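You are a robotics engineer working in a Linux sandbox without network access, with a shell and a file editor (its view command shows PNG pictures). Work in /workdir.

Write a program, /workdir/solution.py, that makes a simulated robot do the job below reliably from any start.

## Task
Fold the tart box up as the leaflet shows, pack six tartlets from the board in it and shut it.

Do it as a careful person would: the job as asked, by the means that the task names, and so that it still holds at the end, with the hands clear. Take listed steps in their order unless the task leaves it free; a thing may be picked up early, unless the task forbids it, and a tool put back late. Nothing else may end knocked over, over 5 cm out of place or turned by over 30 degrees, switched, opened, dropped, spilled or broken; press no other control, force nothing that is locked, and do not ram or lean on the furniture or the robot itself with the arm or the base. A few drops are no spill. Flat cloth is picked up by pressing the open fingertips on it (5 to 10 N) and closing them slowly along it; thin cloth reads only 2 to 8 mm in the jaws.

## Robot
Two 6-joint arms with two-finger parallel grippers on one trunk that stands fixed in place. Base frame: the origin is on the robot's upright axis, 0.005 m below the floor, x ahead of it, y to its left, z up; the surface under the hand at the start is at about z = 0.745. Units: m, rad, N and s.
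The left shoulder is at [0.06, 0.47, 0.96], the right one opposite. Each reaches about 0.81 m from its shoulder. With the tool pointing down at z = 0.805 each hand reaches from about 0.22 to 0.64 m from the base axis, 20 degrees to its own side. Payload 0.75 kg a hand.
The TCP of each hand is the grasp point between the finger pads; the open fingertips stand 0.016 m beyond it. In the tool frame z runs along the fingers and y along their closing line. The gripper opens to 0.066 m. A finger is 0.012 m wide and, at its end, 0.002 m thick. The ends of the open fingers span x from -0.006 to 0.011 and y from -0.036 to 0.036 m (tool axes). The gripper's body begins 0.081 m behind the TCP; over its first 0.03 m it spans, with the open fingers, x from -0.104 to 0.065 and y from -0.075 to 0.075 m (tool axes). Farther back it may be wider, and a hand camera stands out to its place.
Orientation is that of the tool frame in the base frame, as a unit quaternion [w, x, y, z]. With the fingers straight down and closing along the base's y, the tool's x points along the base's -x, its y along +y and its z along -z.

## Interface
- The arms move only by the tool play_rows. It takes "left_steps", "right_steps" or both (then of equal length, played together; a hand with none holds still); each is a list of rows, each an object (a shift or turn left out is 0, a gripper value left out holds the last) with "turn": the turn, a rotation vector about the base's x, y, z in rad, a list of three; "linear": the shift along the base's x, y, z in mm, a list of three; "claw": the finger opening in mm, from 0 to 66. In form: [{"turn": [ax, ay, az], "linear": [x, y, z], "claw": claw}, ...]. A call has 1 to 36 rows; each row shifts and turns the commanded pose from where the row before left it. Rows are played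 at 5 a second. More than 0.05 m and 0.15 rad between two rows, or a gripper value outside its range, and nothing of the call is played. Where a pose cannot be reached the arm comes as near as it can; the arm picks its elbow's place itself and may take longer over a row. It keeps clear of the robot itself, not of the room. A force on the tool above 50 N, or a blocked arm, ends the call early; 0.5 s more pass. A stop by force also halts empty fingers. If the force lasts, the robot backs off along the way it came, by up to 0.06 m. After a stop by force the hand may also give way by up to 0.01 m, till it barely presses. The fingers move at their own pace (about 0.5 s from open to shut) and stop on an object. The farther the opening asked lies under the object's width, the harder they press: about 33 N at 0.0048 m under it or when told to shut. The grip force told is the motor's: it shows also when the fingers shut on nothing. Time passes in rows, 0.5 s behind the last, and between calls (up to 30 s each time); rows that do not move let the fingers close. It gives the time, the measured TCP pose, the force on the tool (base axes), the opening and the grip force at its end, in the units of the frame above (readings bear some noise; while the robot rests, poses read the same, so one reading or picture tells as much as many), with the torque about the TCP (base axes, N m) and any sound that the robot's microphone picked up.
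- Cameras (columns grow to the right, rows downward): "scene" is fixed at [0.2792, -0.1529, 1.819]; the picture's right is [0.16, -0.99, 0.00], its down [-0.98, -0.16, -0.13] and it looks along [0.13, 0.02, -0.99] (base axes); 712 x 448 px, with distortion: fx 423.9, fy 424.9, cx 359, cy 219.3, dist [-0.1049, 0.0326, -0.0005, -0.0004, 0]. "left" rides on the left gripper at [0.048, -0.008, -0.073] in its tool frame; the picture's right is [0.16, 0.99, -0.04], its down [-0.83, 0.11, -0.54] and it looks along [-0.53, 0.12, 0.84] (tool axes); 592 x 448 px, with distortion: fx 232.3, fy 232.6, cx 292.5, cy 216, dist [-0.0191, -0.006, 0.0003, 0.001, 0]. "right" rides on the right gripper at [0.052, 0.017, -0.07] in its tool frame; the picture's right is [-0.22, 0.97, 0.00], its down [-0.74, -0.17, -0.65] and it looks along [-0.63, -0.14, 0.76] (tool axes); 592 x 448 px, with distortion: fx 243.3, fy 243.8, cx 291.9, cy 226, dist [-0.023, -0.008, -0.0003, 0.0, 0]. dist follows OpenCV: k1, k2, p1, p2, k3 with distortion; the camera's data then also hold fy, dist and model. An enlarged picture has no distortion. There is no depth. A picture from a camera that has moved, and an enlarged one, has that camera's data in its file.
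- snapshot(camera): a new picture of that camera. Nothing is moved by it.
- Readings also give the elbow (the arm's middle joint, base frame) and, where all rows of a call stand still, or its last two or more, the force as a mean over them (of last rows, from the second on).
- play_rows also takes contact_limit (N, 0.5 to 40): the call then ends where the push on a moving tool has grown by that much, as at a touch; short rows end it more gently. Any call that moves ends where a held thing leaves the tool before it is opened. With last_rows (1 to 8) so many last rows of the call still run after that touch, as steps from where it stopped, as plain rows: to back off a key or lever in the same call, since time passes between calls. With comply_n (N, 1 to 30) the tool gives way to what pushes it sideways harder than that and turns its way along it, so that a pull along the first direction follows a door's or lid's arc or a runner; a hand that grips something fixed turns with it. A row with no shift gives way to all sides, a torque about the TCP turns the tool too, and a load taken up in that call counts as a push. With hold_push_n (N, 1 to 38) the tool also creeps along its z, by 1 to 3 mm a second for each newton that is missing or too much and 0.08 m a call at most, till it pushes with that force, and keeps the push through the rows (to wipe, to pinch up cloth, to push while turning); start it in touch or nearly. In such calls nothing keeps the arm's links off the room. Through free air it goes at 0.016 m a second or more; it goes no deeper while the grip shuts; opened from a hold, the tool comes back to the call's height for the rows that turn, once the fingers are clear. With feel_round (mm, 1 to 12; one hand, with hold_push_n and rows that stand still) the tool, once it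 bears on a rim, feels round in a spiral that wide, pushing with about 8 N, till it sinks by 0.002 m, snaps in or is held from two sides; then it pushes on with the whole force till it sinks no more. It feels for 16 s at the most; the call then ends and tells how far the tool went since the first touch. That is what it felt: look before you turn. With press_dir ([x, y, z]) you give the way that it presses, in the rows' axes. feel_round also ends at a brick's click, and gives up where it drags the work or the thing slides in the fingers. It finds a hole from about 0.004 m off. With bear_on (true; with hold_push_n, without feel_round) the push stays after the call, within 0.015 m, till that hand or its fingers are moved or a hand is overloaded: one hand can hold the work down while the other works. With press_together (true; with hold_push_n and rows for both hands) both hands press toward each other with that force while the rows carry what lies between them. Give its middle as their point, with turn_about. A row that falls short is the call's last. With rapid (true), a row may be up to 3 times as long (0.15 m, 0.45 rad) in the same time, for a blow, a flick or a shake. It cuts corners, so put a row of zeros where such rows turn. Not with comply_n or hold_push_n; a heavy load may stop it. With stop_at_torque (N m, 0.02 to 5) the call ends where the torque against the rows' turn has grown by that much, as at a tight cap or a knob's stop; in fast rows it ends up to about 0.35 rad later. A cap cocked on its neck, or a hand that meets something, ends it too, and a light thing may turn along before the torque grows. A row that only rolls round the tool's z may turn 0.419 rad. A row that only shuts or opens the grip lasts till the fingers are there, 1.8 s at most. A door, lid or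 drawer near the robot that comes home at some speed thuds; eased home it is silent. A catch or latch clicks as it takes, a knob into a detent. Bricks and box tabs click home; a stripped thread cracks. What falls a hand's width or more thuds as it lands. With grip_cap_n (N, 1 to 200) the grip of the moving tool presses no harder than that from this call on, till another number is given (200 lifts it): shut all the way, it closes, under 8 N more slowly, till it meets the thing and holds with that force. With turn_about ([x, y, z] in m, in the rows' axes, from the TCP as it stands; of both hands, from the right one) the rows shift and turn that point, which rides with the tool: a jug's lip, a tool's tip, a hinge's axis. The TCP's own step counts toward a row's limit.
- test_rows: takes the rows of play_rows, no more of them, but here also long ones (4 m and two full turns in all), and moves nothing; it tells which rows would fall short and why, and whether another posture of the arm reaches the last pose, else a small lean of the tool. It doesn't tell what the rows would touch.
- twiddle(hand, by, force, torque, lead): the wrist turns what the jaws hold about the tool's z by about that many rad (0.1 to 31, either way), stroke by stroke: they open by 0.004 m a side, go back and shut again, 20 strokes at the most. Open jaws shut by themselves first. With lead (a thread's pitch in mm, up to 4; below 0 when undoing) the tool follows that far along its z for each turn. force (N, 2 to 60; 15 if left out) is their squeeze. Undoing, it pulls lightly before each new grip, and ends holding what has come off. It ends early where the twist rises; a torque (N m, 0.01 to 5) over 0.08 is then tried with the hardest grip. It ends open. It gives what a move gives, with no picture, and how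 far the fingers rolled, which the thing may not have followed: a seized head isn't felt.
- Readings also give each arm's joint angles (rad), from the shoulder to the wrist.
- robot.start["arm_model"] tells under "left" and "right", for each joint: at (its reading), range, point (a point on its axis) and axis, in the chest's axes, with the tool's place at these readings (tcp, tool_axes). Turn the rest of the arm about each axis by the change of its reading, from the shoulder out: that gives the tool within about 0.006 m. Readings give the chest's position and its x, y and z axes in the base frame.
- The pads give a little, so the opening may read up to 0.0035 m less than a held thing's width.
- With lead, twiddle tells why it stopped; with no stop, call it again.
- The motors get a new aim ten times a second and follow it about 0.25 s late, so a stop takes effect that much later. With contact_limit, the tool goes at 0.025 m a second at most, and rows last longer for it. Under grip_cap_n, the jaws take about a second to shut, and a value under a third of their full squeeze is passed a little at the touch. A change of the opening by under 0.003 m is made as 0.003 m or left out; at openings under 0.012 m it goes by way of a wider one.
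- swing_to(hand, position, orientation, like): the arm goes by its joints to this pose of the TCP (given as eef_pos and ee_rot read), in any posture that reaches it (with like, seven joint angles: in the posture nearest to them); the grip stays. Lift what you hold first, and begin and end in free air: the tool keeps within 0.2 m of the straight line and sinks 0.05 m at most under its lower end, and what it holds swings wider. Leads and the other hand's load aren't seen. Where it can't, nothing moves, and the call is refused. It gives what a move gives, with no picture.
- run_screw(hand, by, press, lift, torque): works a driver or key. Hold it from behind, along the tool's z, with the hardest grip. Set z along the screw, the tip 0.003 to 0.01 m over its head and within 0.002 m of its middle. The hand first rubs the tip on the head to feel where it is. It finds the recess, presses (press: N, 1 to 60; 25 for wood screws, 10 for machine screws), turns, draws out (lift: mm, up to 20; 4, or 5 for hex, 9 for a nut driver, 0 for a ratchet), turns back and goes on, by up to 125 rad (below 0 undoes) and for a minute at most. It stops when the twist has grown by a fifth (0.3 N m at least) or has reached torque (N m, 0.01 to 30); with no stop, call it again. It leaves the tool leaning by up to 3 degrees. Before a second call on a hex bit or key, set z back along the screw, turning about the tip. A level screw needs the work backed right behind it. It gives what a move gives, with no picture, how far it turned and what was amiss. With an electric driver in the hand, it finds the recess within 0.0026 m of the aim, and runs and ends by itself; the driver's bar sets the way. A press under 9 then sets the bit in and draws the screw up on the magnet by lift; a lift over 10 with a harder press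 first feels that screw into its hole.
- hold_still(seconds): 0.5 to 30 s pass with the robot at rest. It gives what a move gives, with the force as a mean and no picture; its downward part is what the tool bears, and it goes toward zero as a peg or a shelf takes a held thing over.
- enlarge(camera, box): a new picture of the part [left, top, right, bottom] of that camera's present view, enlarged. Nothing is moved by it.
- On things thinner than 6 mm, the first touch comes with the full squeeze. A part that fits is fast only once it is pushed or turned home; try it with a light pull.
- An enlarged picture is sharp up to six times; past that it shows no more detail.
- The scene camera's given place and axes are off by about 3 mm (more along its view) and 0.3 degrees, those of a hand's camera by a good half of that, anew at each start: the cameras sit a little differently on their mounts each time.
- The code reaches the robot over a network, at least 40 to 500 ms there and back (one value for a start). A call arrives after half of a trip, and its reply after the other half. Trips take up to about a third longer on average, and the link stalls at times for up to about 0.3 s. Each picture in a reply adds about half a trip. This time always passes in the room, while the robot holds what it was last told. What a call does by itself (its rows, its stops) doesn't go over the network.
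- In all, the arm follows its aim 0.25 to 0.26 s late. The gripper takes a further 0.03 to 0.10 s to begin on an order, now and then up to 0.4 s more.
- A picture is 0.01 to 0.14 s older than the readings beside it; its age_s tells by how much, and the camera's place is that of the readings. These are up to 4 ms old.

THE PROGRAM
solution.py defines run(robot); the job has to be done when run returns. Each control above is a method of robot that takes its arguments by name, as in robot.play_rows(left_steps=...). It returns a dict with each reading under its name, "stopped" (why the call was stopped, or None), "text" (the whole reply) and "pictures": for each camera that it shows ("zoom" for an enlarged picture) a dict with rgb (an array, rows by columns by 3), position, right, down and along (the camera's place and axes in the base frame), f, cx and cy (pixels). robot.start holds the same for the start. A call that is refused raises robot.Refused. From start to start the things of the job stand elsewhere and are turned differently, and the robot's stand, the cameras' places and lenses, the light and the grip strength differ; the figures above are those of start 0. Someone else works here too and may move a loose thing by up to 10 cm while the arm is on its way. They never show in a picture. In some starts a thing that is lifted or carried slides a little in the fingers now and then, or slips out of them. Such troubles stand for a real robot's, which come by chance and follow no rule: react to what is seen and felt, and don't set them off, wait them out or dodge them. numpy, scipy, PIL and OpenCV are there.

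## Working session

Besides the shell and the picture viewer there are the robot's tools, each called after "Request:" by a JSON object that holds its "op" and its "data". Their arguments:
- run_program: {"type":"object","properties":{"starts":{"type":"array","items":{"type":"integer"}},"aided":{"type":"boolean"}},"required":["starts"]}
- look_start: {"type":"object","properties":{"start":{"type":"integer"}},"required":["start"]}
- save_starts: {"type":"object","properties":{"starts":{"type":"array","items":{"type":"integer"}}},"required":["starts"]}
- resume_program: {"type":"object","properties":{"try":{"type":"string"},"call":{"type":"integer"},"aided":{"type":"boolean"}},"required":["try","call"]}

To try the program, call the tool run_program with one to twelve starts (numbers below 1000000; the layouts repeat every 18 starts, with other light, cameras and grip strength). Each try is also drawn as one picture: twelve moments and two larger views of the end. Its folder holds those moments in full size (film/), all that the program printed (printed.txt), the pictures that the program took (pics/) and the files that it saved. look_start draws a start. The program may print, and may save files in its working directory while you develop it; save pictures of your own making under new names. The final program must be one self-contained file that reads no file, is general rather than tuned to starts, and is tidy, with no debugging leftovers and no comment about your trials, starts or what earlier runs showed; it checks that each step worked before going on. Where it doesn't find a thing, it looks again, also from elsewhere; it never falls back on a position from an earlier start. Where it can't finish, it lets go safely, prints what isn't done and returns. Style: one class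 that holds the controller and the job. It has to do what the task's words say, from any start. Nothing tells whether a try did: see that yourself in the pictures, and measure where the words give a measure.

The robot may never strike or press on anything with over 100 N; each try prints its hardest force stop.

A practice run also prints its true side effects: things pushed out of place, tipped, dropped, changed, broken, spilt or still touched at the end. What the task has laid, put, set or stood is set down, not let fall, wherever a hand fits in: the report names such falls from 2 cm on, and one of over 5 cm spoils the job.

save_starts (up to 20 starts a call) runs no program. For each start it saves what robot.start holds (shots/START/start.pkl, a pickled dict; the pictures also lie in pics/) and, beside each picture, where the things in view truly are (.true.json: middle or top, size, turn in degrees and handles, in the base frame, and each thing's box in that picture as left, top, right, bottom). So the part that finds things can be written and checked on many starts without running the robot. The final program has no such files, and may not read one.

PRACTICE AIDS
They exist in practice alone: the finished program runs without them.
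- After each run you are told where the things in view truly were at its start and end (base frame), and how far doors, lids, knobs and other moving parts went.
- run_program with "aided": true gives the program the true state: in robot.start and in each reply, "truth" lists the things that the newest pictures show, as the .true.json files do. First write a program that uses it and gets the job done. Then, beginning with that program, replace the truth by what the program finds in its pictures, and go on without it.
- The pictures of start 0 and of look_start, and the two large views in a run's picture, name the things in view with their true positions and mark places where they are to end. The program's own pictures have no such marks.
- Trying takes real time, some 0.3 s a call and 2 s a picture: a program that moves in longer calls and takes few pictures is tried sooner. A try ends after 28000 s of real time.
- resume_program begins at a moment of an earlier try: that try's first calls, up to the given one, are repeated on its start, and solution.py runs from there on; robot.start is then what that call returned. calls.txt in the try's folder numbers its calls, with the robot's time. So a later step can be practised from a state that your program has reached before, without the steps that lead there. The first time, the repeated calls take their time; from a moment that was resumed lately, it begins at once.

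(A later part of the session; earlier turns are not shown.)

```bash
cd /workdir && cat src/a_head.py src/b_vis.py src/c_ctl.py
```

```text
"""Fold the tart box, pack six tartlets in it and shut it."""
import re

import cv2
import numpy as np
from scipy.spatial.transform import Rotation


def vec(*values):
    return np.array(values, float)


def unit(v):
    v = np.asarray(v, float)
    return v / (np.linalg.norm(v, axis=-1, keepdims=True) + 1e-12)


def sin(degrees):
    return np.sin(np.radians(degrees))


def cos(degrees):
    return np.cos(np.radians(degrees))


def bearing(v):
    return np.degrees(np.arctan2(v[1], v[0]))


def turn(rotation_vector):
    return cv2.Rodrigues(np.asarray(rotation_vector, float))[0]


def about(axis, degrees):
    return turn(np.radians(degrees) * np.asarray(axis, float))


def rotvec(matrix):
    return Rotation.from_matrix(matrix).as_rotvec()


def tool_axes(along, closing):
    """The tool's orientation from the way its fingers point and the line they close on."""
    z = unit(along)
    y = unit(closing - z * (closing @ z))
    return np.c_[np.cross(y, z), y, z]


X, Y, Z = np.eye(3)
HANDS = ("left", "right")

# The arms. All lengths in this program are in mm.
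SHOULDER = {"left": vec(60, 470, 960), "right": vec(60, -470, 960)}
JOINT_SIGN = {"left": vec(-1, 1, 1, -1, 1, -1), "right": np.ones(6)}
UPPER_ARM, FOREARM, HAND, ELBOW_CRANK = 305.85, 300.0, 199.8, 0.196
JOINT_LOW = vec(-3.054, -1.815, 0.26, -3.054, 0.26, -3.054)      # elbow and wrist stay short of straight
JOINT_HIGH = vec(3.054, 1.22, 3.106, 3.054, 2.199, 3.054)
JOINT_STICTION = vec(3.8, 12.5, 8.5, 3, 2.5, 5) / 1000          # rad
JOINT_STIFFNESS = vec(90, 235, 220, 70, 130, 25) * 1000         # N mm / rad


def forward(hand, q):
    """The TCP's place and axes, and the Jacobian of its place and turn."""
    swivel = turn(Z * q[0])
    elbow = SHOULDER[hand] + swivel @ turn(Y * (q[1] + ELBOW_CRANK)) @ Z * UPPER_ARM
    forearm = swivel @ turn(Y * (q[1] + q[2])) @ turn(Z * q[3])
    wrist = elbow + forearm[:, 2] * FOREARM
    axes = forearm @ turn(Y * q[4]) @ turn(Z * q[5])
    tcp = wrist + axes[:, 2] * HAND
    spins = np.array([Z, swivel[:, 1], swivel[:, 1], forearm[:, 2], forearm[:, 1], axes[:, 2]])
    pivots = np.array([SHOULDER[hand], SHOULDER[hand], elbow, wrist, wrist, wrist])
    return tcp, axes, spins, pivots


def inverse(hand, tcp, axes):
    """The joint angles for a TCP pose, or None beyond the arm's length."""
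    wrist = tcp - axes[:, 2] * HAND - SHOULDER[hand]
    c = (wrist @ wrist - UPPER_ARM ** 2 - FOREARM ** 2) / (2 * UPPER_ARM * FOREARM)
    if abs(c) > 1:
        return None
    bend = np.arccos(c)
    swivel = np.arctan2(wrist[1], wrist[0])
    lift = np.arctan2(np.hypot(*wrist[:2]), wrist[2]) - np.arctan2(FOREARM * np.sin(bend), UPPER_ARM + FOREARM * c)
    m = (turn(Z * swivel) @ turn(Y * (lift + bend))).T @ axes
    return vec(swivel, lift - ELBOW_CRANK, bend + ELBOW_CRANK, np.arctan2(m[1, 2], m[0, 2]),
               np.arccos(np.clip(m[2, 2], -1, 1)), np.arctan2(m[2, 1], -m[2, 0]))


# The blank, laid flat: x runs across it, y from the front wall to the lid, and the origin is under the
# middle of the base. Each panel: its parent, the way out over its crease, the crease's distance, its corners.
CARD = 3.2


def strip(near_half, near, far_half, far):
    return [(-near_half, near), (near_half, near), (far_half, far), (-far_half, far)]


PANELS = {
    "base": (None, Y, 0, strip(96.5, -86.5, 96.5, 86.5)),
    "front wall": ("base", -Y, 86.5, strip(98.1, -86.5, 98.1, -133.5)),
    "wall top": ("front wall", -Y, 133.5, strip(93.8, -133.5, 93.5, -140.5)),
    "inner wall": ("wall top", -Y, 140.5, strip(93.5, -140.5, 90.8, -185.3)),
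    "back wall": ("base", Y, 86.5, strip(96.6, 86.5, 96.6, 134.3)),
    "lid": ("back wall", Y, 134.3, strip(92.7, 134.3, 92.7, 297)),
    "lid flap": ("lid", Y, 297, strip(87.6, 297, 75.3, 336)),
}
SIDES = {-1: "left", 1: "right"}
for _sign, _side in SIDES.items():
    for _name, _parent, _out, _crease, _corners in (
            ("side", "base", X * _sign, 96.5, [(96.5, -83.5), (143.7, -83.5), (143.7, 83.5), (96.5, 83.5)]),
            ("front ear", _side + " side", -Y, 83.3, [(100.3, -83.3), (100.3, -143), (131.4, -143), (141.7, -123.2), (141.7, -83.3)]),
            ("back ear", _side + " side", Y, 83.3, [(100.3, 83.3), (100.3, 138), (131.5, 138), (141.7, 117.8), (141.7, 83.3)]),
            ("tab", "inner wall", -Y, 185.3, [(35.5, -185.3), (38, -188.3), (68.5, -188.3), (71, -185.3)]),
            ("lid wing", "lid", X * _sign, 92.7, [(92.7, 138), (107, 146.7), (115, 155), (123.3, 167.5), (131.3, 183.5),
                                                 (131.3, 275), (92.7, 290.5)])):
        PANELS[_side + " " + _name] = (_parent, _out, _crease, [(x * _sign, y) for x, y in _corners])
SIDE_WALLS = ("left side", "right side")
CREASES = [name for name in PANELS if name != "base" and not name.endswith("tab")]


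def rest_angle(folded):
    """What is left of a fold when the card has sprung back."""
    return 0.63 * (folded - 12)


def panel_frames(angles):
    """For each panel, the turn and shift that take it from the flat blank to the box with these crease angles."""
    frames = {"base": (np.eye(3), np.zeros(3))}
    for name, (parent, out, crease, _) in list(PANELS.items())[1:]:
        axes, shift = frames[parent]
        if angles.get(name):
            fold, pivot = about(vec(out[1], -out[0], 0), angles[name]), out * crease + Z * CARD / 2
            axes, shift = axes @ fold, shift + axes @ (pivot - fold @ pivot)
        frames[name] = axes, shift
    return frames


def panel_edges(corners):
    """Start, end and outward normal of each edge of a convex panel, halfway through the card."""
    start = np.c_[corners, np.full(len(corners), CARD / 2)]
    end = np.roll(start, -1, 0)
    out = unit(np.cross(end - start, Z))
    return start, end, out * np.sign(((start - start.mean(0)) * out).sum(1))[:, None]


def rim_points(spacing=4.0):
    """Points along all panels' edges: panel number, place and outward normal."""
    found = []
    for number, panel in enumerate(PANELS.values()):
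        for a, b, out in zip(*panel_edges(panel[3])):
            count = int(np.linalg.norm(b - a) / spacing) - 1
            found += [(number, a + (b - a) * (k + 1) / (count + 1), out) for k in range(count)]
    return [np.array(column) for column in zip(*found)]


RIM_PANEL, RIM_POINT, RIM_OUT = rim_points()


def project(picture, points):
    """Pixels of points given in the camera's own axes."""
    depth = np.maximum(points[..., 2], 1)
    x, y = points[..., 0] / depth, points[..., 1] / depth
    k = picture.get("dist", np.zeros(5))
    r2 = np.minimum(x * x + y * y, 4)
    radial = 1 + r2 * (k[0] + r2 * (k[1] + r2 * k[4]))
    x, y = (x * radial + 2 * k[2] * x * y + k[3] * (r2 + 2 * x * x),
            y * radial + 2 * k[3] * x * y + k[2] * (r2 + 2 * y * y))
    return np.stack([picture["cx"] + picture["f"] * x, picture["cy"] + picture.get("fy", picture["f"]) * y], -1)


def sample(image, pixels):
    pixels = pixels.astype(np.float32)
    return cv2.remap(image, pixels[..., 0], pixels[..., 1], cv2.INTER_LINEAR)


def greenness(colours):
    return np.log((colours[..., 1] + 8) / (colours[..., 0] + 8))


def place_points(frames, panel, points):
    axes, shifts = (np.array(column) for column in zip(*frames.values()))
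    return np.einsum("nij,nj->ni", axes[panel], points) + shifts[panel]


def meets_box(frames, eye, rays):
    """Which of the rays from the eye (box frame) meet the box."""
    hit = np.zeros(len(rays), bool)
    for name, (axes, shift) in frames.items():
        start, _, out = panel_edges(PANELS[name][3])
        origin, ways = (eye - shift) @ axes, rays @ axes
        for level in (0, CARD / 2, CARD):
            at = origin + ways * ((level - origin[2]) / (ways[:, 2] + 1e-9))[:, None]
            hit |= (at @ out.T - (start * out).sum(1) < 0.2).all(1)
    return hit


def match_outline(picture, eye, axes, angles, reach):
    """Look, within `reach` pixels of the box's expected outline, for where card borders on table.

    eye and axes are the camera's, in the box frame. Returns the outline's points (panel, flat place), the pixels and
    normals found for them, and how many points that should have shown were missed.
    """
    frames = panel_frames(angles)
    turned = np.array([frame[0] for frame in frames.values()])[RIM_PANEL]
    middle = place_points(frames, RIM_PANEL, RIM_POINT)
    out = np.einsum("nij,nj->ni", turned, RIM_OUT)
    across = unit(np.cross(middle - eye, np.cross(out, turned[:, :, 2])))
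    across *= np.sign((across * out).sum(1))[:, None]
    flat = RIM_POINT + Z * CARD / 2 * np.sign((across * turned[:, :, 2]).sum(1))[:, None]
    rays = place_points(frames, RIM_PANEL, flat) - eye
    far = np.linalg.norm(rays, axis=1)[:, None]
    pixel = project(picture, rays @ axes)
    height, width = picture["rgb"].shape[:2]
    keep = (rays @ axes[:, 2] > 0.5 * far[:, 0]) & (pixel > 4).all(1) & (pixel < (width - 5, height - 5)).all(1)
    for step in (2, 5):
        keep[keep] = ~meets_box(frames, eye, (rays + across * far * step / picture["f"])[keep])
    if keep.sum() < 5:
        return None
    tangent = unit(project(picture, (rays + np.cross(out, turned[:, :, 2])) @ axes) - pixel)
    normal = np.c_[tangent[:, 1], -tangent[:, 0]]
    normal *= np.sign(((project(picture, (rays + across) @ axes) - pixel) * normal).sum(1))[:, None]
    pixel, normal = pixel[keep], normal[keep]

    steps = np.arange(-reach - 4, reach + 4.1, 0.5)
    colours = sample(picture["smooth"], pixel[:, None] + normal[:, None] * steps[:, None])
    band = cv2.blur(colours, (5, 1))
    inner, outer = band[:, 2:-14], band[:, 14:-2]
    level = np.percentile(colours[..., 1], 90)
    rise = greenness(outer) - greenness(inner)
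    valid = (rise > 0.07) & (inner[..., 1] > 0.42 * level) & (inner[..., 0] > 0.8 * outer[..., 0]) & (outer[..., 1] > 0.25 * level)
    if valid.any():
        valid &= greenness(inner) > np.median(greenness(inner)[valid]) - 0.13
    white = cv2.GaussianBlur(colours[..., 0] - 0.5 * colours[..., 1], (5, 1), 1)
    fall = (white[:, 6:-10] - white[:, 10:-6]) / (inner[..., 1] + 20)
    best = np.clip((fall * valid).argmax(1), 1, fall.shape[1] - 2)
    rows = np.arange(len(best))
    a, b, c = fall[rows, best - 1], fall[rows, best], fall[rows, best + 1]
    found = valid[rows, best] & (b >= np.maximum(a, c)) & (b > 0.02)
    offset = steps[best + 8] + 0.25 * (a - c) / np.minimum(a - 2 * b + c, -1e-9)
    missed = ~found & (colours[:, len(steps) // 2 - 8:len(steps) // 2 + 9, 1].min(1) > 0.42 * level)
    return dict(panel=RIM_PANEL[keep][found], flat=flat[keep][found], normal=normal[found],
                pixel=(pixel + normal * offset[:, None])[found], missed=RIM_PANEL[keep][missed])


def outline_errors(picture, eye, axes, angles, match):
    points = place_points(panel_frames(angles), match["panel"], match["flat"])
    return ((project(picture, (points - eye) @ axes) - match["pixel"]) * match["normal"]).sum(1)


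def fit_outline(pictures, model, start, spread, reaches, prior=None):
    """Adjust parameters till the box's outline fits the pictures.

    model(parameters, picture) gives the camera's place and axes in the box frame, and the crease angles. `spread` is
    how far each parameter may be from `prior`. Returns the parameters, their spread afterwards, and for each panel the
    number of outline points that fit and that don't.
    """
    x = np.array(start, float)
    prior = x.copy() if prior is None else prior
    normal_matrix = np.eye(len(x))
    for reach in reaches:
        matches = [(picture, match_outline(picture, *model(x, picture), reach)) for picture in pictures]
        matches = [(picture, match) for picture, match in matches if match]

        def errors(p):
            return np.concatenate([[]] + [outline_errors(picture, *model(p, picture), match) for picture, match in matches])

        error = errors(x)
        slope = np.array([(errors(x + step * 1e-3) - error) * 1e3 for step in np.diag(spread)]).T
        for scale in (reach, reach / 2, reach / 3, reach / 4):
            weight = 1 / (1 + (error / scale) ** 2) ** 2 / max(1, reach / 4) ** 2
            normal_matrix = slope.T @ (slope * weight[:, None]) + np.eye(len(x))
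            change = -np.linalg.solve(normal_matrix, slope.T @ (weight * error) + (x - prior) / spread)
            x, error = x + change * spread, error + slope @ change
    panel, missed = (np.concatenate([[]] + [match[key] for _, match in matches]).astype(int) for key in ("panel", "missed"))
    close = abs(errors(x)) < 1.5
    fit_outline.last = matches, errors(x)  # DEV
    good, bad = (np.bincount(p, minlength=len(PANELS)) for p in (panel[close], np.r_[panel[~close], missed]))
    return x, spread * np.sqrt(np.diag(np.linalg.inv(normal_matrix))), good, bad


class Trouble(Exception):
    """A step did not go as it should."""


def gravity_sag(hand, q):
    """How far each joint gives under the arm's weight."""
    _, axes, spins, pivots = forward(hand, q)
    links = (unit(pivots[2] - pivots[1]), unit(pivots[3] - pivots[2]), axes[:, 2])
    gives = (vec(0, 13, 0, 0, 0, 0), vec(0, 9, 10, 0, 0, 0), vec(0, 3, 3, 6, 6, 0))
    return (sum(spins @ np.cross(link, -Z) * give for link, give in zip(links, gives)) + vec(0, 0, 3, 0, 2, 0)) / 1000


def waypoint(at, axes, claw, finger=0, gap=None, push=(0, 0, 0), speed=20.0):
    """A fingertip (finger -1 or 1, 0 for midway) at a place, pushing with a force, reached at `speed` mm a row."""
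    tip = vec(3, finger * ((claw if gap is None else gap) / 2 + 1), 16)
    return dict(tcp=at - axes @ tip, axes=axes, tip=tip, claw=float(claw), push=np.asarray(push, float), speed=speed)


def backed(point, by, claw):
    return dict(point, tcp=point["tcp"] - point["axes"][:, 2] * by, claw=claw, push=np.zeros(3), speed=20.0)


def shifted(point, by, **changes):
    return dict(point, tcp=point["tcp"] + by, **changes)


def taking(point, opening):
    """The way in to pinch something at a waypoint."""
    return [backed(point, 50, opening), backed(point, 0, opening)] + [backed(point, 0, 0)] * 4


def leaving(point):
    """The way to ease a pinch and draw back."""
    return [backed(point, 0, claw) for claw in (0, 8, 14, 24, 24)] + [backed(point, 45, 24)]


def pinching(way, opening):
    return taking(way[0], opening) + way + leaving(way[-1])


BOARD, TARTLET_HEIGHT, TARTLET_RADIUS, FILLING_RADIUS = 12.0, 22.0, 25.0, 20.5
SEATS = np.array([(x, y, CARD) for x in (0, 56, -56) for y in (-31, 33)])
PLINTH_EDGE, PLINTH_TOP = 181.0, 875.0
BEYOND_REACH = 1000.0
HARDEST_PUSH = 41.0     # N, as the motors feel it
HAND_HULL = np.array([(x, y, z) for x, half, z in ((3, 36, 16), (-25, 70, -75), (25, 70, -75), (-25, 70, -115), (25, 70, -115),
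                                                   (-115, 25, -100), (-115, 25, -145), (50, 25, -70), (-30, 35, -200), (30, 35, -200))
                      for y in (-half, half)], float)
HAND_BALLS = np.array([(3, 0, 0, 20), (0, -25, -45, 35), (0, 25, -45, 35), (0, -55, -95, 32), (0, 0, -95, 35), (0, 55, -95, 32),
< truncated lines 330-343 >
...n(mask):
    return CELL * cv2.distanceTransform(mask.astype(np.uint8), cv2.DIST_L2, 5)


def on_boxes(boxes, x, y):
    """Where a point of the box lies on the table, for each of several places of the box."""
    c, s = cos(boxes[:, 2]), sin(boxes[:, 2])
    return boxes[:, :2] + np.c_[x * c - y * s, x * s + y * c]


def finger_room(point, posts):
    """How far the fingers are from upright posts (x, y, top, radius)."""
    skin = np.array([(3 + (5.5 + 0.39 * up) * across, side * (point["claw"] / 2 + 2 + 0.36 * up), 16 - up)
                     for up in (0, 7, 14, 26, 38, 50) for across in (-1, 0, 1) for side in (-1, 1)])
    away = (point["tcp"] + skin @ point["axes"].T)[:, None] - posts[:, :3]
    return np.maximum(np.linalg.norm(away[..., :2], axis=2) - posts[:, 3], away[..., 2]).min()


def hand_balls(way):
    return np.array([point["tcp"] + HAND_BALLS[:, :3] @ point["axes"].T for point in way])


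def room_between(left, right):
    return (np.linalg.norm(left[:, None, :, None] - right[None, :, None], axis=-1) - HAND_BALLS[:, 3:] - HAND_BALLS[:, 3]).min()


class TartBoxJob:
    def __init__(self, robot):
        self.robot = robot
        self.reading = robot.start
        self.errors = {hand: np.zeros(15) for hand in HANDS}    # joint zeros, base shift, camera shift and turn
        self.commanded = {hand: self.read_pose(hand) for hand in HANDS}
        self.wanted = {hand: self.pose(hand) for hand in HANDS}
        self.claw = {hand: None for hand in HANDS}
        self.push = {hand: np.zeros(3) for hand in HANDS}
        self.lead = {hand: np.outer((1, -1), JOINT_STICTION) for hand in HANDS}    # of the command, going up and down
        self.heading = {hand: np.zeros(6) for hand in HANDS}
        self.clicks = 0
        self.table = 745.0
        self.box = np.zeros(3)                                  # x, y, yaw
        self.angles = dict.fromkeys(CREASES, 0.0)
        self.heights = np.zeros(GRID.shape[:2])                 # of what else stands on the table

    # ---- Arms

    def call(self, control, **arguments):
        reply = getattr(self.robot, control)(**arguments)
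        if "left_eef_pos" in reply:
            self.reading = reply
            self.clicks += "".join(re.findall("heard.*", reply["text"])).count("click")
        return reply

    def read_pose(self, hand):
        w, x, y, z = self.reading[hand + "_ee_rot"]
        return np.array(self.reading[hand + "_eef_pos"]) * 1000, Rotation.from_quat([x, y, z, w]).as_matrix()

    def motors(self, hand):
        coarse = np.delete(self.reading[hand + "_joint angles"], 2) * JOINT_SIGN[hand]
        fine = inverse(hand, *self.read_pose(hand))
        return fine if fine is not None and abs(fine - coarse).max() < 0.02 else coarse

    def pose(self, hand, motors=None, errors=None):
        """Where the TCP truly is."""
        errors = self.errors[hand] if errors is None else errors
        tcp, axes = forward(hand, (self.motors(hand) if motors is None else motors) + np.radians(errors[:6]))[:2]
        return tcp + errors[6:9], axes

    def gap(self, hand):
        return float(np.clip(self.reading[hand + "_finger_gap"] * 1000, 0, 66))

    def joints(self, hand, tcp, axes, margin=0.0):
        """The motor angles that truly give this pose, or None where the arm can't take it."""
        q = inverse(hand, tcp - self.errors[hand][6:9], axes)
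        if q is None:
            return None
        q = q - np.radians(self.errors[hand][:6])
        return q if (q > JOINT_LOW + margin).all() and (q < JOINT_HIGH - margin).all() else None

    def shortfall(self, hand, point, margin=0.0):
        """How much too near the plinth or the things on the table the hand comes at a waypoint."""
        q = self.joints(hand, point["tcp"], point["axes"], margin)
        if q is None:
            return BEYOND_REACH
        tcp, axes = self.command(hand, q, point["push"])
        hull = point["tcp"] + HAND_HULL @ point["axes"].T
        both = np.r_[hull, tcp + HAND_HULL @ axes.T]
        plinth = np.minimum(PLINTH_EDGE + 40 * margin - both[:, 0], PLINTH_TOP - both[:, 2])
        things = self.table + 5 + 60 * margin + on_grid(self.heights, hull[2:]) - hull[2:, 2]
        return max(plinth.max(), things.max() / 3, 0.0)

    def can_reach(self, hand, point, margin=0.15):
        return not self.shortfall(hand, point, margin)

    def effort(self, hand, way):
        """How awkward a way is: out of reach, near the arm's limits, much leaning, or much turning of the wrist."""
        shortfall = max(self.shortfall(hand, point) for point in way)
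        if shortfall == BEYOND_REACH:
            return 20 * BEYOND_REACH
        swings = abs(np.diff([self.motors(hand)] + [self.joints(hand, point["tcp"], point["axes"]) for point in way], axis=0))
        if (swings[1:] > 1.5).any():
            return 10 * BEYOND_REACH
        tight = not all(self.can_reach(hand, point) for point in way)
        lean = sum(np.hypot(*point["axes"][:2, 2]) for point in (way[0], way[-1]))
        return 100 * bool(shortfall) + 20 * (shortfall + tight + lean) + 3 * swings[0].max()

    def best_ways(self, keep_clear=(), **choices):
        """Of several ways for one hand or both: those of least effort that keep the hands apart."""
        ways = [choices.get(hand) or [[dict(tcp=self.wanted[hand][0], axes=self.wanted[hand][1], push=self.push[hand])]] for hand in HANDS]
        cost = np.add.outer(*([self.effort(hand, way) for way in own] for hand, own in zip(HANDS, ways)))
        room = np.array([[room_between(left, right) for right in map(hand_balls, ways[1])]
                         for left in (hand_balls([*way, *keep_clear]) for way in ways[0])])
        best = np.unravel_index((cost + np.interp(room, (-100, 0, 25, 70), (3000, 110, 22, 0))).argmin(), cost.shape)
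        if cost[best] > 100 or room[best] < 10: print("plan", round(cost[best]), round(room[best]))  # DEV
        chosen = [own[k] for hand, own, k in zip(HANDS, ways, best) if hand in choices]
        return chosen if len(chosen) > 1 else chosen[0]

    def command(self, hand, q, push):
        """The pose to command so that the joints come to q, allowing for their sag, their friction and the push wanted."""
        lead = (self.lead[hand] * (1 + np.outer((1, -1), self.heading[hand]))).mean(0)
        if push.any():
            tcp, _, spins, pivots = forward(hand, q)
            levers, force = np.cross(spins, tcp - pivots), np.linalg.norm(push)
            friction = np.linalg.solve(np.c_[levers, spins], lead * JOINT_STIFFNESS)[:3] @ push / force
            lead = lead + levers @ push * np.clip((HARDEST_PUSH - friction) / force, 0.5, 1) / JOINT_STIFFNESS
        return forward(hand, np.clip(q - gravity_sag(hand, q) + lead, JOINT_LOW + 0.01, JOINT_HIGH - 0.03))[:2]

    def play(self, commands, options):
        """Play as many of the commands (for each hand: place, axes, opening) as one call takes. Returns the rest, and why it stopped."""
        rows, done = {hand + "_steps": [] for hand in commands[0]}, []
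        for number, command in enumerate(commands):
            steps = {hand: (tcp - self.commanded[hand][0], rotvec(axes @ self.commanded[hand][1].T)) for hand, (tcp, axes, _) in command.items()}
            count = int(max(max(np.linalg.norm(shift) / 49, np.linalg.norm(spin) / 0.148) for shift, spin in steps.values())) + 1
            if len(done) + count > 36:
                break
            for hand, (tcp, axes, claw) in command.items():
                row = {"linear": list(steps[hand][0] / count), "turn": list(steps[hand][1] / count)}
                rows[hand + "_steps"] += [row if claw in (None, self.claw[hand]) else dict(row, claw=claw)] + [row] * (count - 1)
                self.commanded[hand], self.claw[hand] = (tcp, axes), claw
            done += [number] * count
        reply = self.call("play_rows", **rows, **options)
        why = "an arm fell short" if "out of reach" in reply["text"] else reply["stopped"]
        if not why:
            return commands[done[-1] + 1:], None
        for hand in commands[0]:
            self.wake(hand)
        row = re.search(r"stopped in row (\d+)", reply["text"])
        return commands[done[:int(row[1]) if row else None][-1]:], why

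    def path(self, hand, way):
        """Joint angles, opening and push, row by row. A waypoint with no speed is reached by the joints' own way."""
        (tcp, axes), push = self.wanted[hand], self.push[hand]
        q = self.joints(hand, tcp, axes)
        steps = [(self.motors(hand) if q is None else q, self.claw[hand], push)]
        for point in way:
            begin, q0 = tcp + axes @ point["tip"], steps[-1][0]
            shift, spin = point["tcp"] + point["axes"] @ point["tip"] - begin, rotvec(point["axes"] @ axes.T)
            q1 = self.joints(hand, point["tcp"], point["axes"])
            if q1 is None:
                raise Trouble(f"the {hand} arm can't reach there")
            if point["speed"]:
                count = int(max(np.linalg.norm(shift) / point["speed"], np.linalg.norm(spin) / 0.1)) + 1
            else:
                count = int(max(np.linalg.norm(shift) / 40, np.linalg.norm(spin) / 0.13, abs(q1 - q0).max() / 0.18)) + 1
            eased = point is way[-1] and np.linalg.norm(shift) > 8 * count
            for part in np.r_[1:count, [count - 0.4, count - 0.1] if eased else [], count] / count:
                now = turn(spin * part) @ axes
                q = self.joints(hand, begin + shift * part - now @ point["tip"], now) if point["speed"] else q0 + (q1 - q0) * part
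                if q is None or abs(q - steps[-1][0]).max() > 1:
                    raise Trouble(f"the {hand} arm can't follow that way")
                steps.append((q, point["claw"], push + (point["push"] - push) * part))
            tcp, axes, push = point["tcp"], point["axes"], point["push"]
        return steps

    def move(self, left=(), right=(), carrying=False, **options):
        """Take one hand or both through waypoints."""
        ways = {hand: list(way) for hand, way in zip(HANDS, (left, right)) if len(way)}
        paths = {hand: self.path(hand, way) for hand, way in ways.items()}
        tracks = {hand: [] for hand in ways}
        for hand, path in paths.items():
            if path[-1][1] != path[-2][1]:
                path.append(path[-1])
            # The fingers answer a row sooner than the arm does, so they are told a row later.
            for (q_before, claw, _), (q, _, push) in zip(path, path[1:]):
                self.heading[hand] = np.clip(self.heading[hand] + (q - q_before) / 0.002, -1, 1)
                tracks[hand].append((*self.command(hand, q, push), claw))
            last = ways[hand][-1]
            self.wanted[hand], self.push[hand] = (last["tcp"], last["axes"]), last["push"]
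        commands = [{hand: track[min(k, len(track) - 1)] for hand, track in tracks.items()} for k in range(max(map(len, tracks.values())))]
        stops = 0
        while commands:
            commands, why = self.play(commands, options)
            stops += bool(why)
            # Card that parts from a finger while it is being folded stops a call too; the fold then goes on.
            if why and (carrying or stops > 4 or "left the tool" not in why):
                for hand in ways:
                    self.wanted[hand], self.push[hand] = self.pose(hand), np.zeros(3)
                raise Trouble(why)

    def settle(self, hand, way, within=1.5, **options):
        """Move through free air, then nudge the joints that friction has left off their aim."""
        for _ in range(4):
            self.move(**{hand: way}, **options)
            off = self.joints(hand, *self.wanted[hand]) - self.motors(hand)
            heading, usual = self.heading[hand], np.outer((1, -1), JOINT_STICTION)
            learnt = np.array([heading == 1, heading == -1]) * off * np.where(off * heading > 0, 0.7, 0.4)
            self.lead[hand] = np.clip(self.lead[hand] + learnt, usual - 0.012, usual + 0.012)
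            if np.linalg.norm(self.pose(hand)[0] - self.wanted[hand][0]) < within:
                return
            self.heading[hand], way = np.where(abs(off) > 0.001, np.sign(off), 0), way[-1:]

    def here(self, hand):
        tcp, axes = self.wanted[hand]
        return waypoint(tcp + axes @ vec(3, 0, 16), axes, self.gap(hand) if self.claw[hand] is None else self.claw[hand])

    def aloft(self, hand, point):
        """The waypoint raised clear of the box, and drawn towards the shoulder as far as the arm needs it."""
        top = max(place_points(panel_frames(self.angles), RIM_PANEL, RIM_POINT)[:, 2].max(), 50) + 35
        tcp = point["tcp"] + Z * max(self.table + top - (point["tcp"] + HAND_HULL @ point["axes"].T)[:, 2].min(), 0)
        for back in range(0, 100, 8):
            nearer = tcp + unit((SHOULDER[hand] - tcp + HAND * point["axes"][:, 2]) * (1, 1, 0)) * back
            if self.joints(hand, nearer, point["axes"]) is not None:
                return dict(point, tcp=nearer, push=np.zeros(3), speed=0)
        return dict(point, speed=0)

    def route(self, hand, point):
        """The way to a waypoint over everything that lies on the table."""
        ends = [self.aloft(hand, self.here(hand)), self.aloft(hand, point)]
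        first, last = (self.joints(hand, end["tcp"], end["axes"]) for end in ends)
        if first is None or last is None:
            return [ends[1], dict(point, speed=0)]
        middle = [self.pose(hand, q) for q in np.linspace(first, last, int(abs(last - first).max() / 0.7) + 2)[1:-1]]
        return [ends[0], *(self.aloft(hand, dict(ends[1], tcp=tcp, axes=axes)) for tcp, axes in middle), ends[1], dict(point, speed=0)]

    def travel(self, hand, point):
        self.move(**{hand: self.route(hand, point) + [point]})

    def approach(self, hand, way, within=2.5):
        """Come to rest at the second waypoint of a way, by way of the first."""
        self.lead[hand] = np.outer((1, -1), JOINT_STICTION)
        self.settle(hand, self.route(hand, way[0]) + [dict(way[1], speed=20)], within, grip_cap_n=200)

    def follow(self, hand, way, within=2.5):
        self.approach(hand, way, within)
        self.move(**{hand: way[2:]})

    def park(self, *hands):
        self.move(**{hand: self.route(hand, waypoint(PARKED[hand], tool_axes(-Z, Y), 66)) for hand in hands})

    def wake(self, hand):
        """Make the arm's commanded pose a known one, which holds it where it is."""
        self.heading[hand], self.claw[hand] = np.zeros(6), None
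        tcp, axes = self.commanded[hand] = self.command(hand, self.motors(hand), np.zeros(3))
        x, y, z, w = Rotation.from_matrix(axes).as_quat()
        try:
            self.call("swing_to", hand=hand, position=list(tcp / 1000), orientation=[w, x, y, z], like=list(self.reading[hand + "_joint angles"]))
        except self.robot.Refused as e:
            print("REFUSED", e)  # DEV
            self.commanded[hand] = self.read_pose(hand)
```

```bash
cd /workdir && sed -n 48,68p src/c_ctl.py; cat src/d_see.py src/e_plan.py src/i_pack.py src/j_shut.py
```

```text
HAND_HULL = np.array([(x, y, z) for x, half, z in ((3, 36, 16), (-25, 70, -75), (25, 70, -75), (-25, 70, -115), (25, 70, -115),
                                                   (-115, 25, -100), (-115, 25, -145), (50, 25, -70), (-30, 35, -200), (30, 35, -200))
                      for y in (-half, half)], float)
HAND_BALLS = np.array([(3, 0, 0, 20), (0, -25, -45, 35), (0, 25, -45, 35), (0, -55, -95, 32), (0, 0, -95, 35), (0, 55, -95, 32),
                       (-85, 0, -122, 38), (57, 0, -78, 28), (0, 0, -150, 48), (0, 0, -200, 48)], float)
PARKED = {"left": vec(240, 660, 980), "right": vec(260, -520, 980)}
LANE = (300.0, 410.0)
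ARM_ERRORS = vec(*[2.5] * 6, 8, 8, 8, 1.5, 1.5, 1.5, 0.2, 0.2, 0.2)
CELL = 4.0
GRID = np.dstack(np.meshgrid(np.arange(60, 900, CELL), np.arange(-600, 1000, CELL), indexing="ij"))


def on_grid(image, places):
    cells = np.clip(np.round((places[..., :2] - GRID[0, 0]) / CELL).astype(int), 0, np.array(image.shape[:2]) - 1)
    return image[cells[..., 0], cells[..., 1]]


def depth_in(mask):
    return CELL * cv2.distanceTransform(mask.astype(np.uint8), cv2.DIST_L2, 5)



    # ---- Seeing

    def picture(self, camera, reply=None):
        pictures = (reply or self.call("snapshot", camera=camera))["pictures"]
        picture = dict(pictures.get("zoom") or pictures[camera], camera=camera)
        picture["smooth"] = cv2.GaussianBlur(picture["rgb"].astype(np.float32), (0, 0), 0.7)
        eye, axes = np.array(picture["position"]) * 1000, np.c_[picture["right"], picture["down"], picture["along"]]
        if camera in HANDS:
            tcp, tool = self.read_pose(camera)
            picture["motors"], eye, axes = self.motors(camera), (eye - tcp) @ tool, tool.T @ axes
        picture["mount"] = eye, axes
        return picture

    def close_up(self, places, margin):
        """An enlarged scene picture of some places and their surroundings."""
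        whole = self.overview
        eye, axes = self.camera(whole)
        pixels = project(whole, (places - eye) @ axes)
        margin *= whole["f"] / (eye[2] - self.table)
        box = np.clip([pixels.min(0) - margin, pixels.max(0) + margin], 0, whole["rgb"].shape[1::-1])
        return self.picture("scene", self.call("enlarge", camera="scene", box=box.astype(int).ravel().tolist()))

    def camera(self, picture, errors=None):
        """The true place and axes of the camera that took a picture."""
        eye, axes = picture["mount"]
        if picture["camera"] not in HANDS:
            return eye, axes
        errors = self.errors[picture["camera"]] if errors is None else errors
        tcp, tool = self.pose(picture["camera"], picture["motors"], errors)
        return tcp + tool @ (eye + errors[9:12]), tool @ turn(np.radians(errors[12:])) @ axes

    def box_frame(self, box=None):
        x, y, yaw = self.box if box is None else box
        return vec(x, y, self.table), about(Z, yaw)

    def box_outline(self):
        origin, axes = self.box_frame()
        return origin + place_points(panel_frames(self.angles), RIM_PANEL, RIM_POINT) @ axes.T

    def seen_from_box(self, camera, box=None):
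        origin, axes = self.box_frame(box)
        return (camera[0] - origin) @ axes, axes.T @ camera[1]

    def top_view(self, picture, height=0.0, grid=GRID):
        """The picture laid onto a grid of places, at a height over the table."""
        eye, axes = self.camera(picture)
        points = (np.dstack([grid, np.full(grid.shape[:2], self.table + height)]) - eye) @ axes
        return sample(picture["smooth"], project(picture, points)) * (points[..., 2:] > 0.5 * np.linalg.norm(points, axis=2)[..., None])

    def table_and_card(self, picture):
        """Which cells of GRID show bare table, and which show something white."""
        view = self.top_view(picture)
        green, light = greenness(view), view[..., 1]
        middle = (abs(GRID - (470, 200)) < (200, 500)).all(2) & (light > 60)
        table_green = np.percentile(green[middle], 85)
        table_light = np.median(light[middle & (abs(green - table_green) < 0.04)])
        bright = middle & (light > table_light) & (green < table_green - 0.08) & (green > table_green - 0.4)
        card_green = np.median(green[bright]) if bright.any() else table_green - 0.25
        share = (green - card_green) / (table_green - card_green)
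        return (share > 0.55) & (light > 0.45 * table_light), (abs(share) < 0.45) & (light > 0.75 * table_light)

    def search_box(self, picture, yaws):
        """The place and yaw at which the box's plan best covers something white with table around it."""
        table, card = (mask.astype(np.float32) for mask in self.table_and_card(picture))
        frames, best = panel_frames(self.angles), (-np.inf, None)
        for yaw in yaws:
            shape = np.zeros((191, 191), np.float32)
            for name, (axes, shift) in frames.items():
                corners = (panel_edges(PANELS[name][3])[0] @ axes.T + shift) @ about(Z, yaw).T
                cv2.fillConvexPoly(shape, np.round(corners[:, 1::-1] / CELL + 95).astype(np.int32), 1)
            border = cv2.dilate(shape, np.ones((9, 9))) - shape
            score = sum(cv2.filter2D(image, -1, kernel, borderType=cv2.BORDER_CONSTANT)
                        for image, kernel in ((0.3 * card - 2 * table, shape), (table - 3 * card, border)))
            if score.max() > best[0]:
                best = score.max(), vec(*GRID[np.unravel_index(score.argmax(), score.shape)], yaw)
        return best[1]

    def find_blank(self):
        """Find the flat blank; its known size also gives the table's height."""
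        def model(x, picture):
            eye, axes = self.seen_from_box(self.camera(picture), x[:3])
            return eye - Z * x[3], axes, {}

        whole = self.overview = self.picture("scene")
        self.box = self.search_box(whole, np.arange(-180, 180, 3))
        for enlarged in (False, True):
            picture = self.close_up(self.box_outline(), 25) if enlarged else whole
            x, _, good, bad = fit_outline([picture], model, np.r_[self.box, 0], vec(15, 15, 4, 8), (8, 5, 3, 2))
            self.box, self.table = x[:3], self.table + x[3]
        print("blank", self.box, round(self.table, 1), good.sum(), bad.sum())  # DEV
        return whole

    def calibration_views(self, hand, count):
        """Poses from which the hand's camera sees the blank, picked to tell the most about the arm's errors."""
        origin, box_axes = self.box_frame()
        marks = origin + RIM_POINT[(abs(RIM_POINT[:, :2] - (0, 75)) > (120, 255)).any(1)][::5] @ box_axes.T
        picture, random, options = self.picture(hand, self.robot.start), np.random.default_rng(0), []
        for _ in range(6000):
            at = vec(random.uniform(*LANE), origin[1] + random.uniform(-330, 330), self.table + random.uniform(100, 170))
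            along = unit(origin + box_axes @ vec(random.uniform(-90, 90), random.uniform(-170, 300), 0) - at - Z * 90)
            point = waypoint(at, tool_axes(along, about(Z, random.uniform(0, 360))[0]), 66, speed=0)
            if along[2] > -cos(42) or at[0] - 200 * along[0] > LANE[1] + 50 or not self.can_reach(hand, point, 0.3):
                continue
            picture["motors"] = self.joints(hand, point["tcp"], point["axes"])
            cameras = [self.camera(picture, errors) for errors in np.r_[np.zeros((1, 15)), np.diag(ARM_ERRORS) / 100]]
            pixels = np.array([project(picture, (marks - eye) @ axes) for eye, axes in cameras])
            shown = (abs(pixels[0] - (296, 105)) < (270, 85)).all(1) & (unit(marks - cameras[0][0]) @ cameras[0][1][:, 2] > 0.6)
            if shown.sum() >= 14:
                slope = (pixels[1:] - pixels[0])[:, shown].reshape(15, -1) * 100 / np.sqrt(shown.sum())
                options.append((slope @ slope.T, picture["motors"], point))
            if len(options) == 150:
                break
        known, chosen = np.eye(15), []
        for _ in range(min(count, len(options))):
            chosen.append(options.pop(int(np.argmax([np.linalg.slogdet(known + option[0])[1] for option in options]))))
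            known += chosen[-1][0]
        q = self.motors(hand)
        while chosen:
            _, q, point = chosen.pop(int(np.argmin([abs(option[1] - q).max() for option in chosen])))
            yield point

    def calibrate(self, hand, count):
        """Learn the arm's errors from pictures of the flat blank."""
        def model(errors, picture):
            return *self.seen_from_box(self.camera(picture, errors)), {}

        pictures = []
        for point in list(self.calibration_views(hand, count)):
            self.travel(hand, point)
            pictures.append(self.picture(hand))
        errors, spread, good, bad = fit_outline(pictures, model, self.errors[hand], ARM_ERRORS, (40, 30, 20, 12, 6, 3, 3), np.zeros(15))
        self.errors[hand] = errors
        self.wanted[hand] = self.pose(hand)
        print(hand, errors.round(2), good.sum(), bad.sum())  # DEV

    def at(self, place, along, closing, claw, box=None, push=(0, 0, 0), **more):
        """A waypoint given in the box's frame."""
        origin, axes = self.box_frame(box)
        return waypoint(origin + axes @ place, axes @ tool_axes(along, closing), claw, push=axes @ push, **more)

    def look(self, loose=(), hands=(), shift=8.0):
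        """Correct the box's place, and the angles of the loose creases (name: how far each may be off)."""
        loose = dict(loose)

        def model(x, picture):
            return *self.seen_from_box(self.camera(picture), x[:3]), {**self.angles, **dict(zip(loose, x[3:]))}

        start = np.r_[self.box, [self.angles[name] for name in loose]]
        pictures = [self.close_up(self.box_outline(), 40)] + [self.picture(hand) for hand in hands]
        x, spread, good, bad = fit_outline(pictures, model, start, vec(shift, shift, shift / 4, *loose.values()), (30, 20, 12, 8, 4, 3))
        self.box = x[:3]
        self.angles.update(zip(loose, x[3:]))
        return spread, good, bad

    # ---- Where on the table the box is worked on

    def map_table(self, picture):
        """Note the table's top, the board, and what else stands about."""
        def cleaned(mask):
            mask = cv2.morphologyEx(mask.astype(np.uint8), cv2.MORPH_OPEN, np.ones((3, 3)))
            return cv2.morphologyEx(mask, cv2.MORPH_CLOSE, np.ones((9, 9)))

        def filled(cells):
            return cv2.fillConvexPoly(np.zeros(GRID.shape[:2], np.uint8), cv2.convexHull(np.round(cells).astype(np.int32)), 1)

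        def largest(mask):
            outlines = cv2.findContours(cleaned(mask), cv2.RETR_EXTERNAL, cv2.CHAIN_APPROX_SIMPLE)[0]
            if not outlines:
                raise Trouble("the table or the board is not to be seen")
            return filled(max(outlines, key=cv2.contourArea))

        view, (table, white) = self.top_view(picture), self.table_and_card(picture)
        own = filled((self.box_outline()[:, :2] - GRID[0, 0])[:, ::-1] / CELL)
        self.support = largest(table | own)
        self.board = largest(self.support & (view[..., 0] > 1.35 * view[..., 2] + 5) & ~table & ~white & (1 - own))
        tall = cleaned(white & self.support & (1 - cv2.dilate(own | self.board, np.ones((5, 5)))))
        self.heights = np.minimum(tall * 10 + 2.2 * depth_in(tall), 270) + self.board * (BOARD + TARTLET_HEIGHT)
        self.room = depth_in(self.heights == 0) - depth_in(self.heights > 0)

    def clearance(self, boxes):
        """How far the box, as it is now, would be from other things at each of these places."""
        outline = place_points(panel_frames(self.angles), RIM_PANEL, RIM_POINT)[:, :2].astype(np.float32)
        corners = cv2.convexHull(outline)[:, 0]
        points = [a + (b - a) * part for a, b in zip(corners, np.roll(corners, 1, 0)) for part in np.arange(0, 1, 25 / np.linalg.norm(b - a))]
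        return np.min([on_grid(self.room, on_boxes(boxes, *point)) for point in points], 0)

    def work_place(self, stage):
        """The best place for the box at a stage of the job; where it lies now, if that is nearly as good."""
        boxes = np.stack(np.meshgrid(np.arange(320, 460, 4), np.arange(-60, 400, 4), np.arange(-20, 21, 2.5)), -1).reshape(-1, 3)
        boxes = np.r_[[self.box], boxes]

        def beyond(hand, reach, x, y):
            return np.linalg.norm(on_boxes(boxes, x, y) - SHOULDER[hand][:2], axis=1) - reach

        def too_near(x, *ys):
            return 2 * (PLINTH_EDGE + self.errors["left"][6] + 25 - np.max([on_boxes(boxes, x, y)[:, 0] for y in ys], 0))

        shortfalls = {
            "side": [too_near(-189, -45, 45), beyond("left", 550, 100, 0)],
            "front": [too_near(-184, -126), too_near(-170, 45), 12 - on_grid(self.room, on_boxes(boxes, -68, -215)),
                      0.5 * beyond("right", 695, -68, -66), beyond("left", 570, 100, -126)],
            "back": [too_near(-184, 121), 0.5 * beyond("right", 670, -96, -53), beyond("left", 550, 100, 0)],
            "right lid wing": [too_near(-90, 290), beyond("left", 530, 130, 230)],
            "left lid wing": [too_near(-174, 205, 250), beyond("left", 530, 130, 230)],
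            "packed": [too_near(-172, -110), 0.1 * beyond("right", 570, 56, 32), beyond("left", 560, -96, 45)],
        }
        shortfalls = [shortfall for part in stage for shortfall in shortfalls[part]] + [2 * (20 - self.clearance(boxes))]
        shortfalls += [50 - 50 * on_grid(self.support, on_boxes(boxes, -85, y)) for y in (-80, 80, 260)]
        cost = (np.maximum(shortfalls, 0) ** 2).sum(0) + 0.3 * boxes[:, 2] ** 2 + 0.02 * np.linalg.norm(boxes - self.box, axis=1)
        return boxes[cost.argmin()] if cost[0] > cost.min() + 120 else self.box

    def slide_way(self, goal):
        """The places through which the box gets to the goal with the most room to spare."""
        count = int(max(np.linalg.norm((goal - self.box)[:2]) / 12, abs(goal - self.box)[2] / 2.5)) + 2
        bows = [vec(x, y, 0) for x in range(-60, 61, 20) for y in range(-60, 61, 20)]
        ways = np.linspace(self.box, goal, count) + np.array([np.outer(sin(np.linspace(0, 180, count)), bow) for bow in bows])
        squeeze = np.maximum(20 - self.clearance(ways.reshape(-1, 3)), 0).reshape(len(bows), -1)
        return ways[((squeeze ** 2).mean(1) + 0.3 * np.linalg.norm(bows, axis=1)).argmin()]

    # ---- Packing

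    def find_tartlets(self, picture, floor):
        """The middles of the yellow fillings, for tartlets that stand at this height over the table."""
        def yellowness(grid):
            return self.top_view(picture, floor + TARTLET_HEIGHT - 2, grid) @ np.float32([0.5, 0.5, -1])

        def opened(image, size):
            return cv2.morphologyEx(image, cv2.MORPH_OPEN, cv2.getStructuringElement(cv2.MORPH_ELLIPSE, (size, size)))

        yellow = cv2.medianBlur(yellowness(GRID), 3)
        spots = opened(yellow, 7)
        spots = (spots > 1.35 * opened(yellow, 15) + 15) & (spots > 50) & (self.support > 0)
        rays, radii, found = np.c_[cos(np.arange(0, 360, 10)), sin(np.arange(0, 360, 10))], np.arange(14, 27, 0.5), []
        for cell in cv2.connectedComponentsWithStats(cv2.erode(spots.astype(np.uint8), np.ones((3, 3))))[3][1:]:
            middle = GRID[0, 0] + CELL * cell[::-1]
            for _ in range(4):
                profile = yellowness(middle + rays[:, None] * radii[:, None])
                rim = radii[2 + (profile[:, :-4] - profile[:, 4:]).argmax(1)]
                off = rim - np.median(rim)
                middle = middle + 2 * np.clip(off, -2, 2) @ rays / len(rays)
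            if np.mean(abs(rim - FILLING_RADIUS) < 2) > 0.6:
                found.append(middle)
        return np.reshape(found, (-1, 2))

    def see_tartlets(self):
        """Where the tartlets stand: x, y and the height of their foot over the table."""
        whole = self.picture("scene")
        self.look()
        self.map_table(whole)
        places = np.r_[self.find_tartlets(whole, BOARD), GRID[self.board > 0], [self.box[:2]]]
        picture = self.close_up(np.c_[places, np.full(len(places), self.table)], 50)
        places, eye = self.find_tartlets(picture, BOARD), self.camera(picture)[0]
        floor = np.where(self.in_box(places), CARD, BOARD * on_grid(self.board, places))
        return np.c_[places + (places - eye[:2]) * ((BOARD - floor) / (eye[2] - self.table))[:, None], floor]

    def in_box(self, places):
        return (abs((places[:, :2] - self.box[:2]) @ self.box_frame()[1][:2, :2]) < (96, 86)).all(1)

    def on_tartlet(self, place, yaw, lean, claw):
        """The fingers on both sides of a tartlet, the hand leaning about the line they close on."""
        axes = about(Z, yaw) @ about(Y, lean) @ tool_axes(-Z, Y)
        return waypoint(place + Z * (self.table + 16) + axes[:, 2] * 8.5, axes, claw, speed=12)

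    def plan_transfer(self, tartlets, movable, goal, yaws):
        """The hand, the tartlet and the way of least effort to bring one of the movable tartlets to the goal."""
        def cost(hand, place, yaw, lean, claw):
            point = self.on_tartlet(place, yaw, lean, claw)
            effort = self.effort(hand, [shifted(point, Z * (64 - place[2])), point])
            others = posts[np.linalg.norm(posts[:, :2] - place[:2], axis=1) > 1]
            return effort if effort > 100 else effort + np.interp(finger_room(point, others), (-20, -2, 3, 10), (600, 60, 15, 0))

        rim = self.box_outline()
        posts = np.r_[np.c_[tartlets + Z * (self.table + TARTLET_HEIGHT), np.full(len(tartlets), TARTLET_RADIUS)], np.c_[rim, np.ones(len(rim))]]
        endings = sorted((cost(hand, goal, yaw, lean, 55), hand, yaw, lean) for hand in HANDS for yaw in yaws for lean in range(-36, 37, 9))
        plans = []
        for end_cost, hand, yaw, lean in endings:
            if end_cost < min([200] + [plan[0] for plan in plans]):
                plans += [(end_cost + cost(hand, tartlets[k], yaw + twist, lean, 66) + abs(twist) / 20, hand, k, yaw, twist, lean)
                          for k in np.flatnonzero(movable) for twist in range(-165, 166, 15)]
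        for total, hand, k, yaw, twist, lean in sorted(plans)[:200]:
            stations = np.linspace((*tartlets[k, :2], 64, yaw + twist), (*goal[:2], 64, yaw), 6)
            way = [self.on_tartlet(station[:3], station[3], lean, 0) for station in np.r_[[(*tartlets[k], yaw + twist)], stations, [(*goal, yaw)]]]
            if total < 250 and self.effort(hand, way) < 100:
                print("transfer", hand, round(total), tartlets[k], round(yaw), twist, lean)  # DEV
                return hand, tartlets[k], way
        return None

    def tartlet_offset(self, hand, place):
        """How far from a place the hand's camera sees a tartlet, or None."""
        offsets = self.find_tartlets(self.picture(hand), place[2]) - place[:2]
        near = [np.r_[offset, 0] for offset in offsets if np.linalg.norm(offset) < 16]
        print("offset", near)  # DEV
        return near[0] if near else None

    def transfer(self, hand, tartlet, way, aside=np.zeros(3)):
        """Carry a tartlet along a way, low and lightly held. It comes down `aside` of its goal and is then slid there."""
        self.approach(hand, [dict(way[1], claw=66)] * 2)
        offset = self.tartlet_offset(hand, tartlet)
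        if offset is None:
            return
        grasp = shifted(way[0], offset, claw=66)
        self.settle(hand, [shifted(grasp, Z * 20)])
        self.settle(hand, [grasp])
        self.move(**{hand: [dict(grasp, claw=0)] * 10}, grip_cap_n=4)
        self.settle(hand, [shifted(way[1], offset)] + way[2:-2] + [shifted(way[-2], aside)])
        if self.gap(hand) < 35:
            return
        in_hand = (tartlet + Z * self.table - way[0]["tcp"]) @ way[0]["axes"]
        tcp, axes = self.pose(hand)
        slid = self.tartlet_offset(hand, tcp + axes @ in_hand - Z * self.table)
        down = shifted(way[-1], Z - (0 if slid is None else slid))
        self.settle(hand, [shifted(down, aside + Z * 27)])
        self.settle(hand, [shifted(down, aside + Z * 4), shifted(down, Z * 3, speed=4)])
        released = dict(down, claw=self.gap(hand) + 8, speed=4)
        self.move(**{hand: [dict(down, speed=2)] + [released] * 4 + [shifted(released, Z * 16), shifted(released, Z * 60, speed=15)]})

    def pack(self):
        for _ in range(24):
            tartlets = self.see_tartlets()
            origin, axes = self.box_frame()
            seats = origin * (1, 1, 0) + SEATS @ axes.T
            print("tarts", ((tartlets - origin) @ axes)[self.in_box(tartlets), :2].round().tolist(), len(tartlets))  # DEV
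            apart = np.linalg.norm(tartlets[:, None] - seats, axis=2)
            free, loose = (apart > 14).all(0), (apart > 14).all(1)
            if not free.any():
                return
            seat = free.argmax()
            plan = self.plan_transfer(tartlets, loose, seats[seat], self.box[2] + vec(0, 180))
            if plan:
                self.transfer(*plan, axes @ X * 6 * np.sign(SEATS[seat, 0]))
            else:
                spots = GRID[depth_in(self.board) > 34]
                spots = spots[(np.linalg.norm(spots[:, None] - tartlets[:, :2], axis=2) > 66).all(1)]
                spot = spots[np.linalg.norm(spots - SHOULDER["left"][:2], axis=1).argmin()]
                plan = self.plan_transfer(tartlets, loose, np.r_[spot, BOARD], range(0, 360, 30))
                if not plan:
                    raise Trouble("a tartlet is out of reach")
                self.transfer(*plan)
            self.park(plan[0])
        raise Trouble("the tartlets are not all in the box")

    # ---- Shutting

    def shut_lid(self):
        def behind(back_off, height, above, force, sense, aside):
            """The lower finger behind the back wall, the upper one on the lid when that is `above` degrees from shut."""
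            span = vec(3 + 55 * cos(above) - 2 * sin(above), 48.6 + 55 * sin(above) + 2 * cos(above) - 35)
            lean, gap = bearing(span), np.interp(back_off, (80, 150), (min(np.hypot(*span) - 2, 66), 24))
            return self.at(vec(0, 89.5 + back_off, height), (-Y * sin(lean) - Z * cos(lean)) * cos(aside) + X * sin(aside),
                           (Y * cos(lean) - Z * sin(lean)) * sense, gap, finger=sense, speed=10, push=-vec(0, sin(above), cos(above)) * force)

        def tuck(y, z, push, lean, sense):
            return self.at(vec(-10, y, z), self.leaning("right", lean), X * sense, 0, speed=6, push=Y * push)

        grip = self.hold_box()
        self.look()
        steps = [(*place, 35, 0) for place in ((290, 60), (250, 30), (150, 50), (130, 54), (110, 58), (90, 62), (70, 60), (42, 57), (20, 49))]
        steps += [(0, 35, above, force) for above, force in ((35, 4), (27, 4), (19, 4), (14, 6), (9, 9), (4, 10), (0, 10), (0, 0))]
        steps += [(8, 42, 0, 0), (15, 90, 0, 0)]
        way = self.best_ways(left=[[behind(*step, sense, aside) for step in steps] for sense in (1, -1) for aside in (0, 15)])
        self.follow("left", way[:10], within=3)
        self.release_box(grip)
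        self.move(way[10:12])
        steps = [(-150, 110, 0), (-100, 97, 0), (-86, 80, 2), (-77, 75, 4), (-72, 70, 5), (-73, 56, 4), (-105, 70, 0)]
        push = self.best_ways(right=[[tuck(*step, lean, sense) for step in steps] for lean in (28, 35, 42) for sense in (1, -1)])
        self.follow("right", push[:-1], within=3)
        self.move(way[12:15])
        self.move(right=push[-1:])
        self.move(way[15:])
        self.angles.update({"back wall": 90, "lid": 90, "lid flap": 90})
        self.park(*HANDS)
        self.look({"lid": 5})
```

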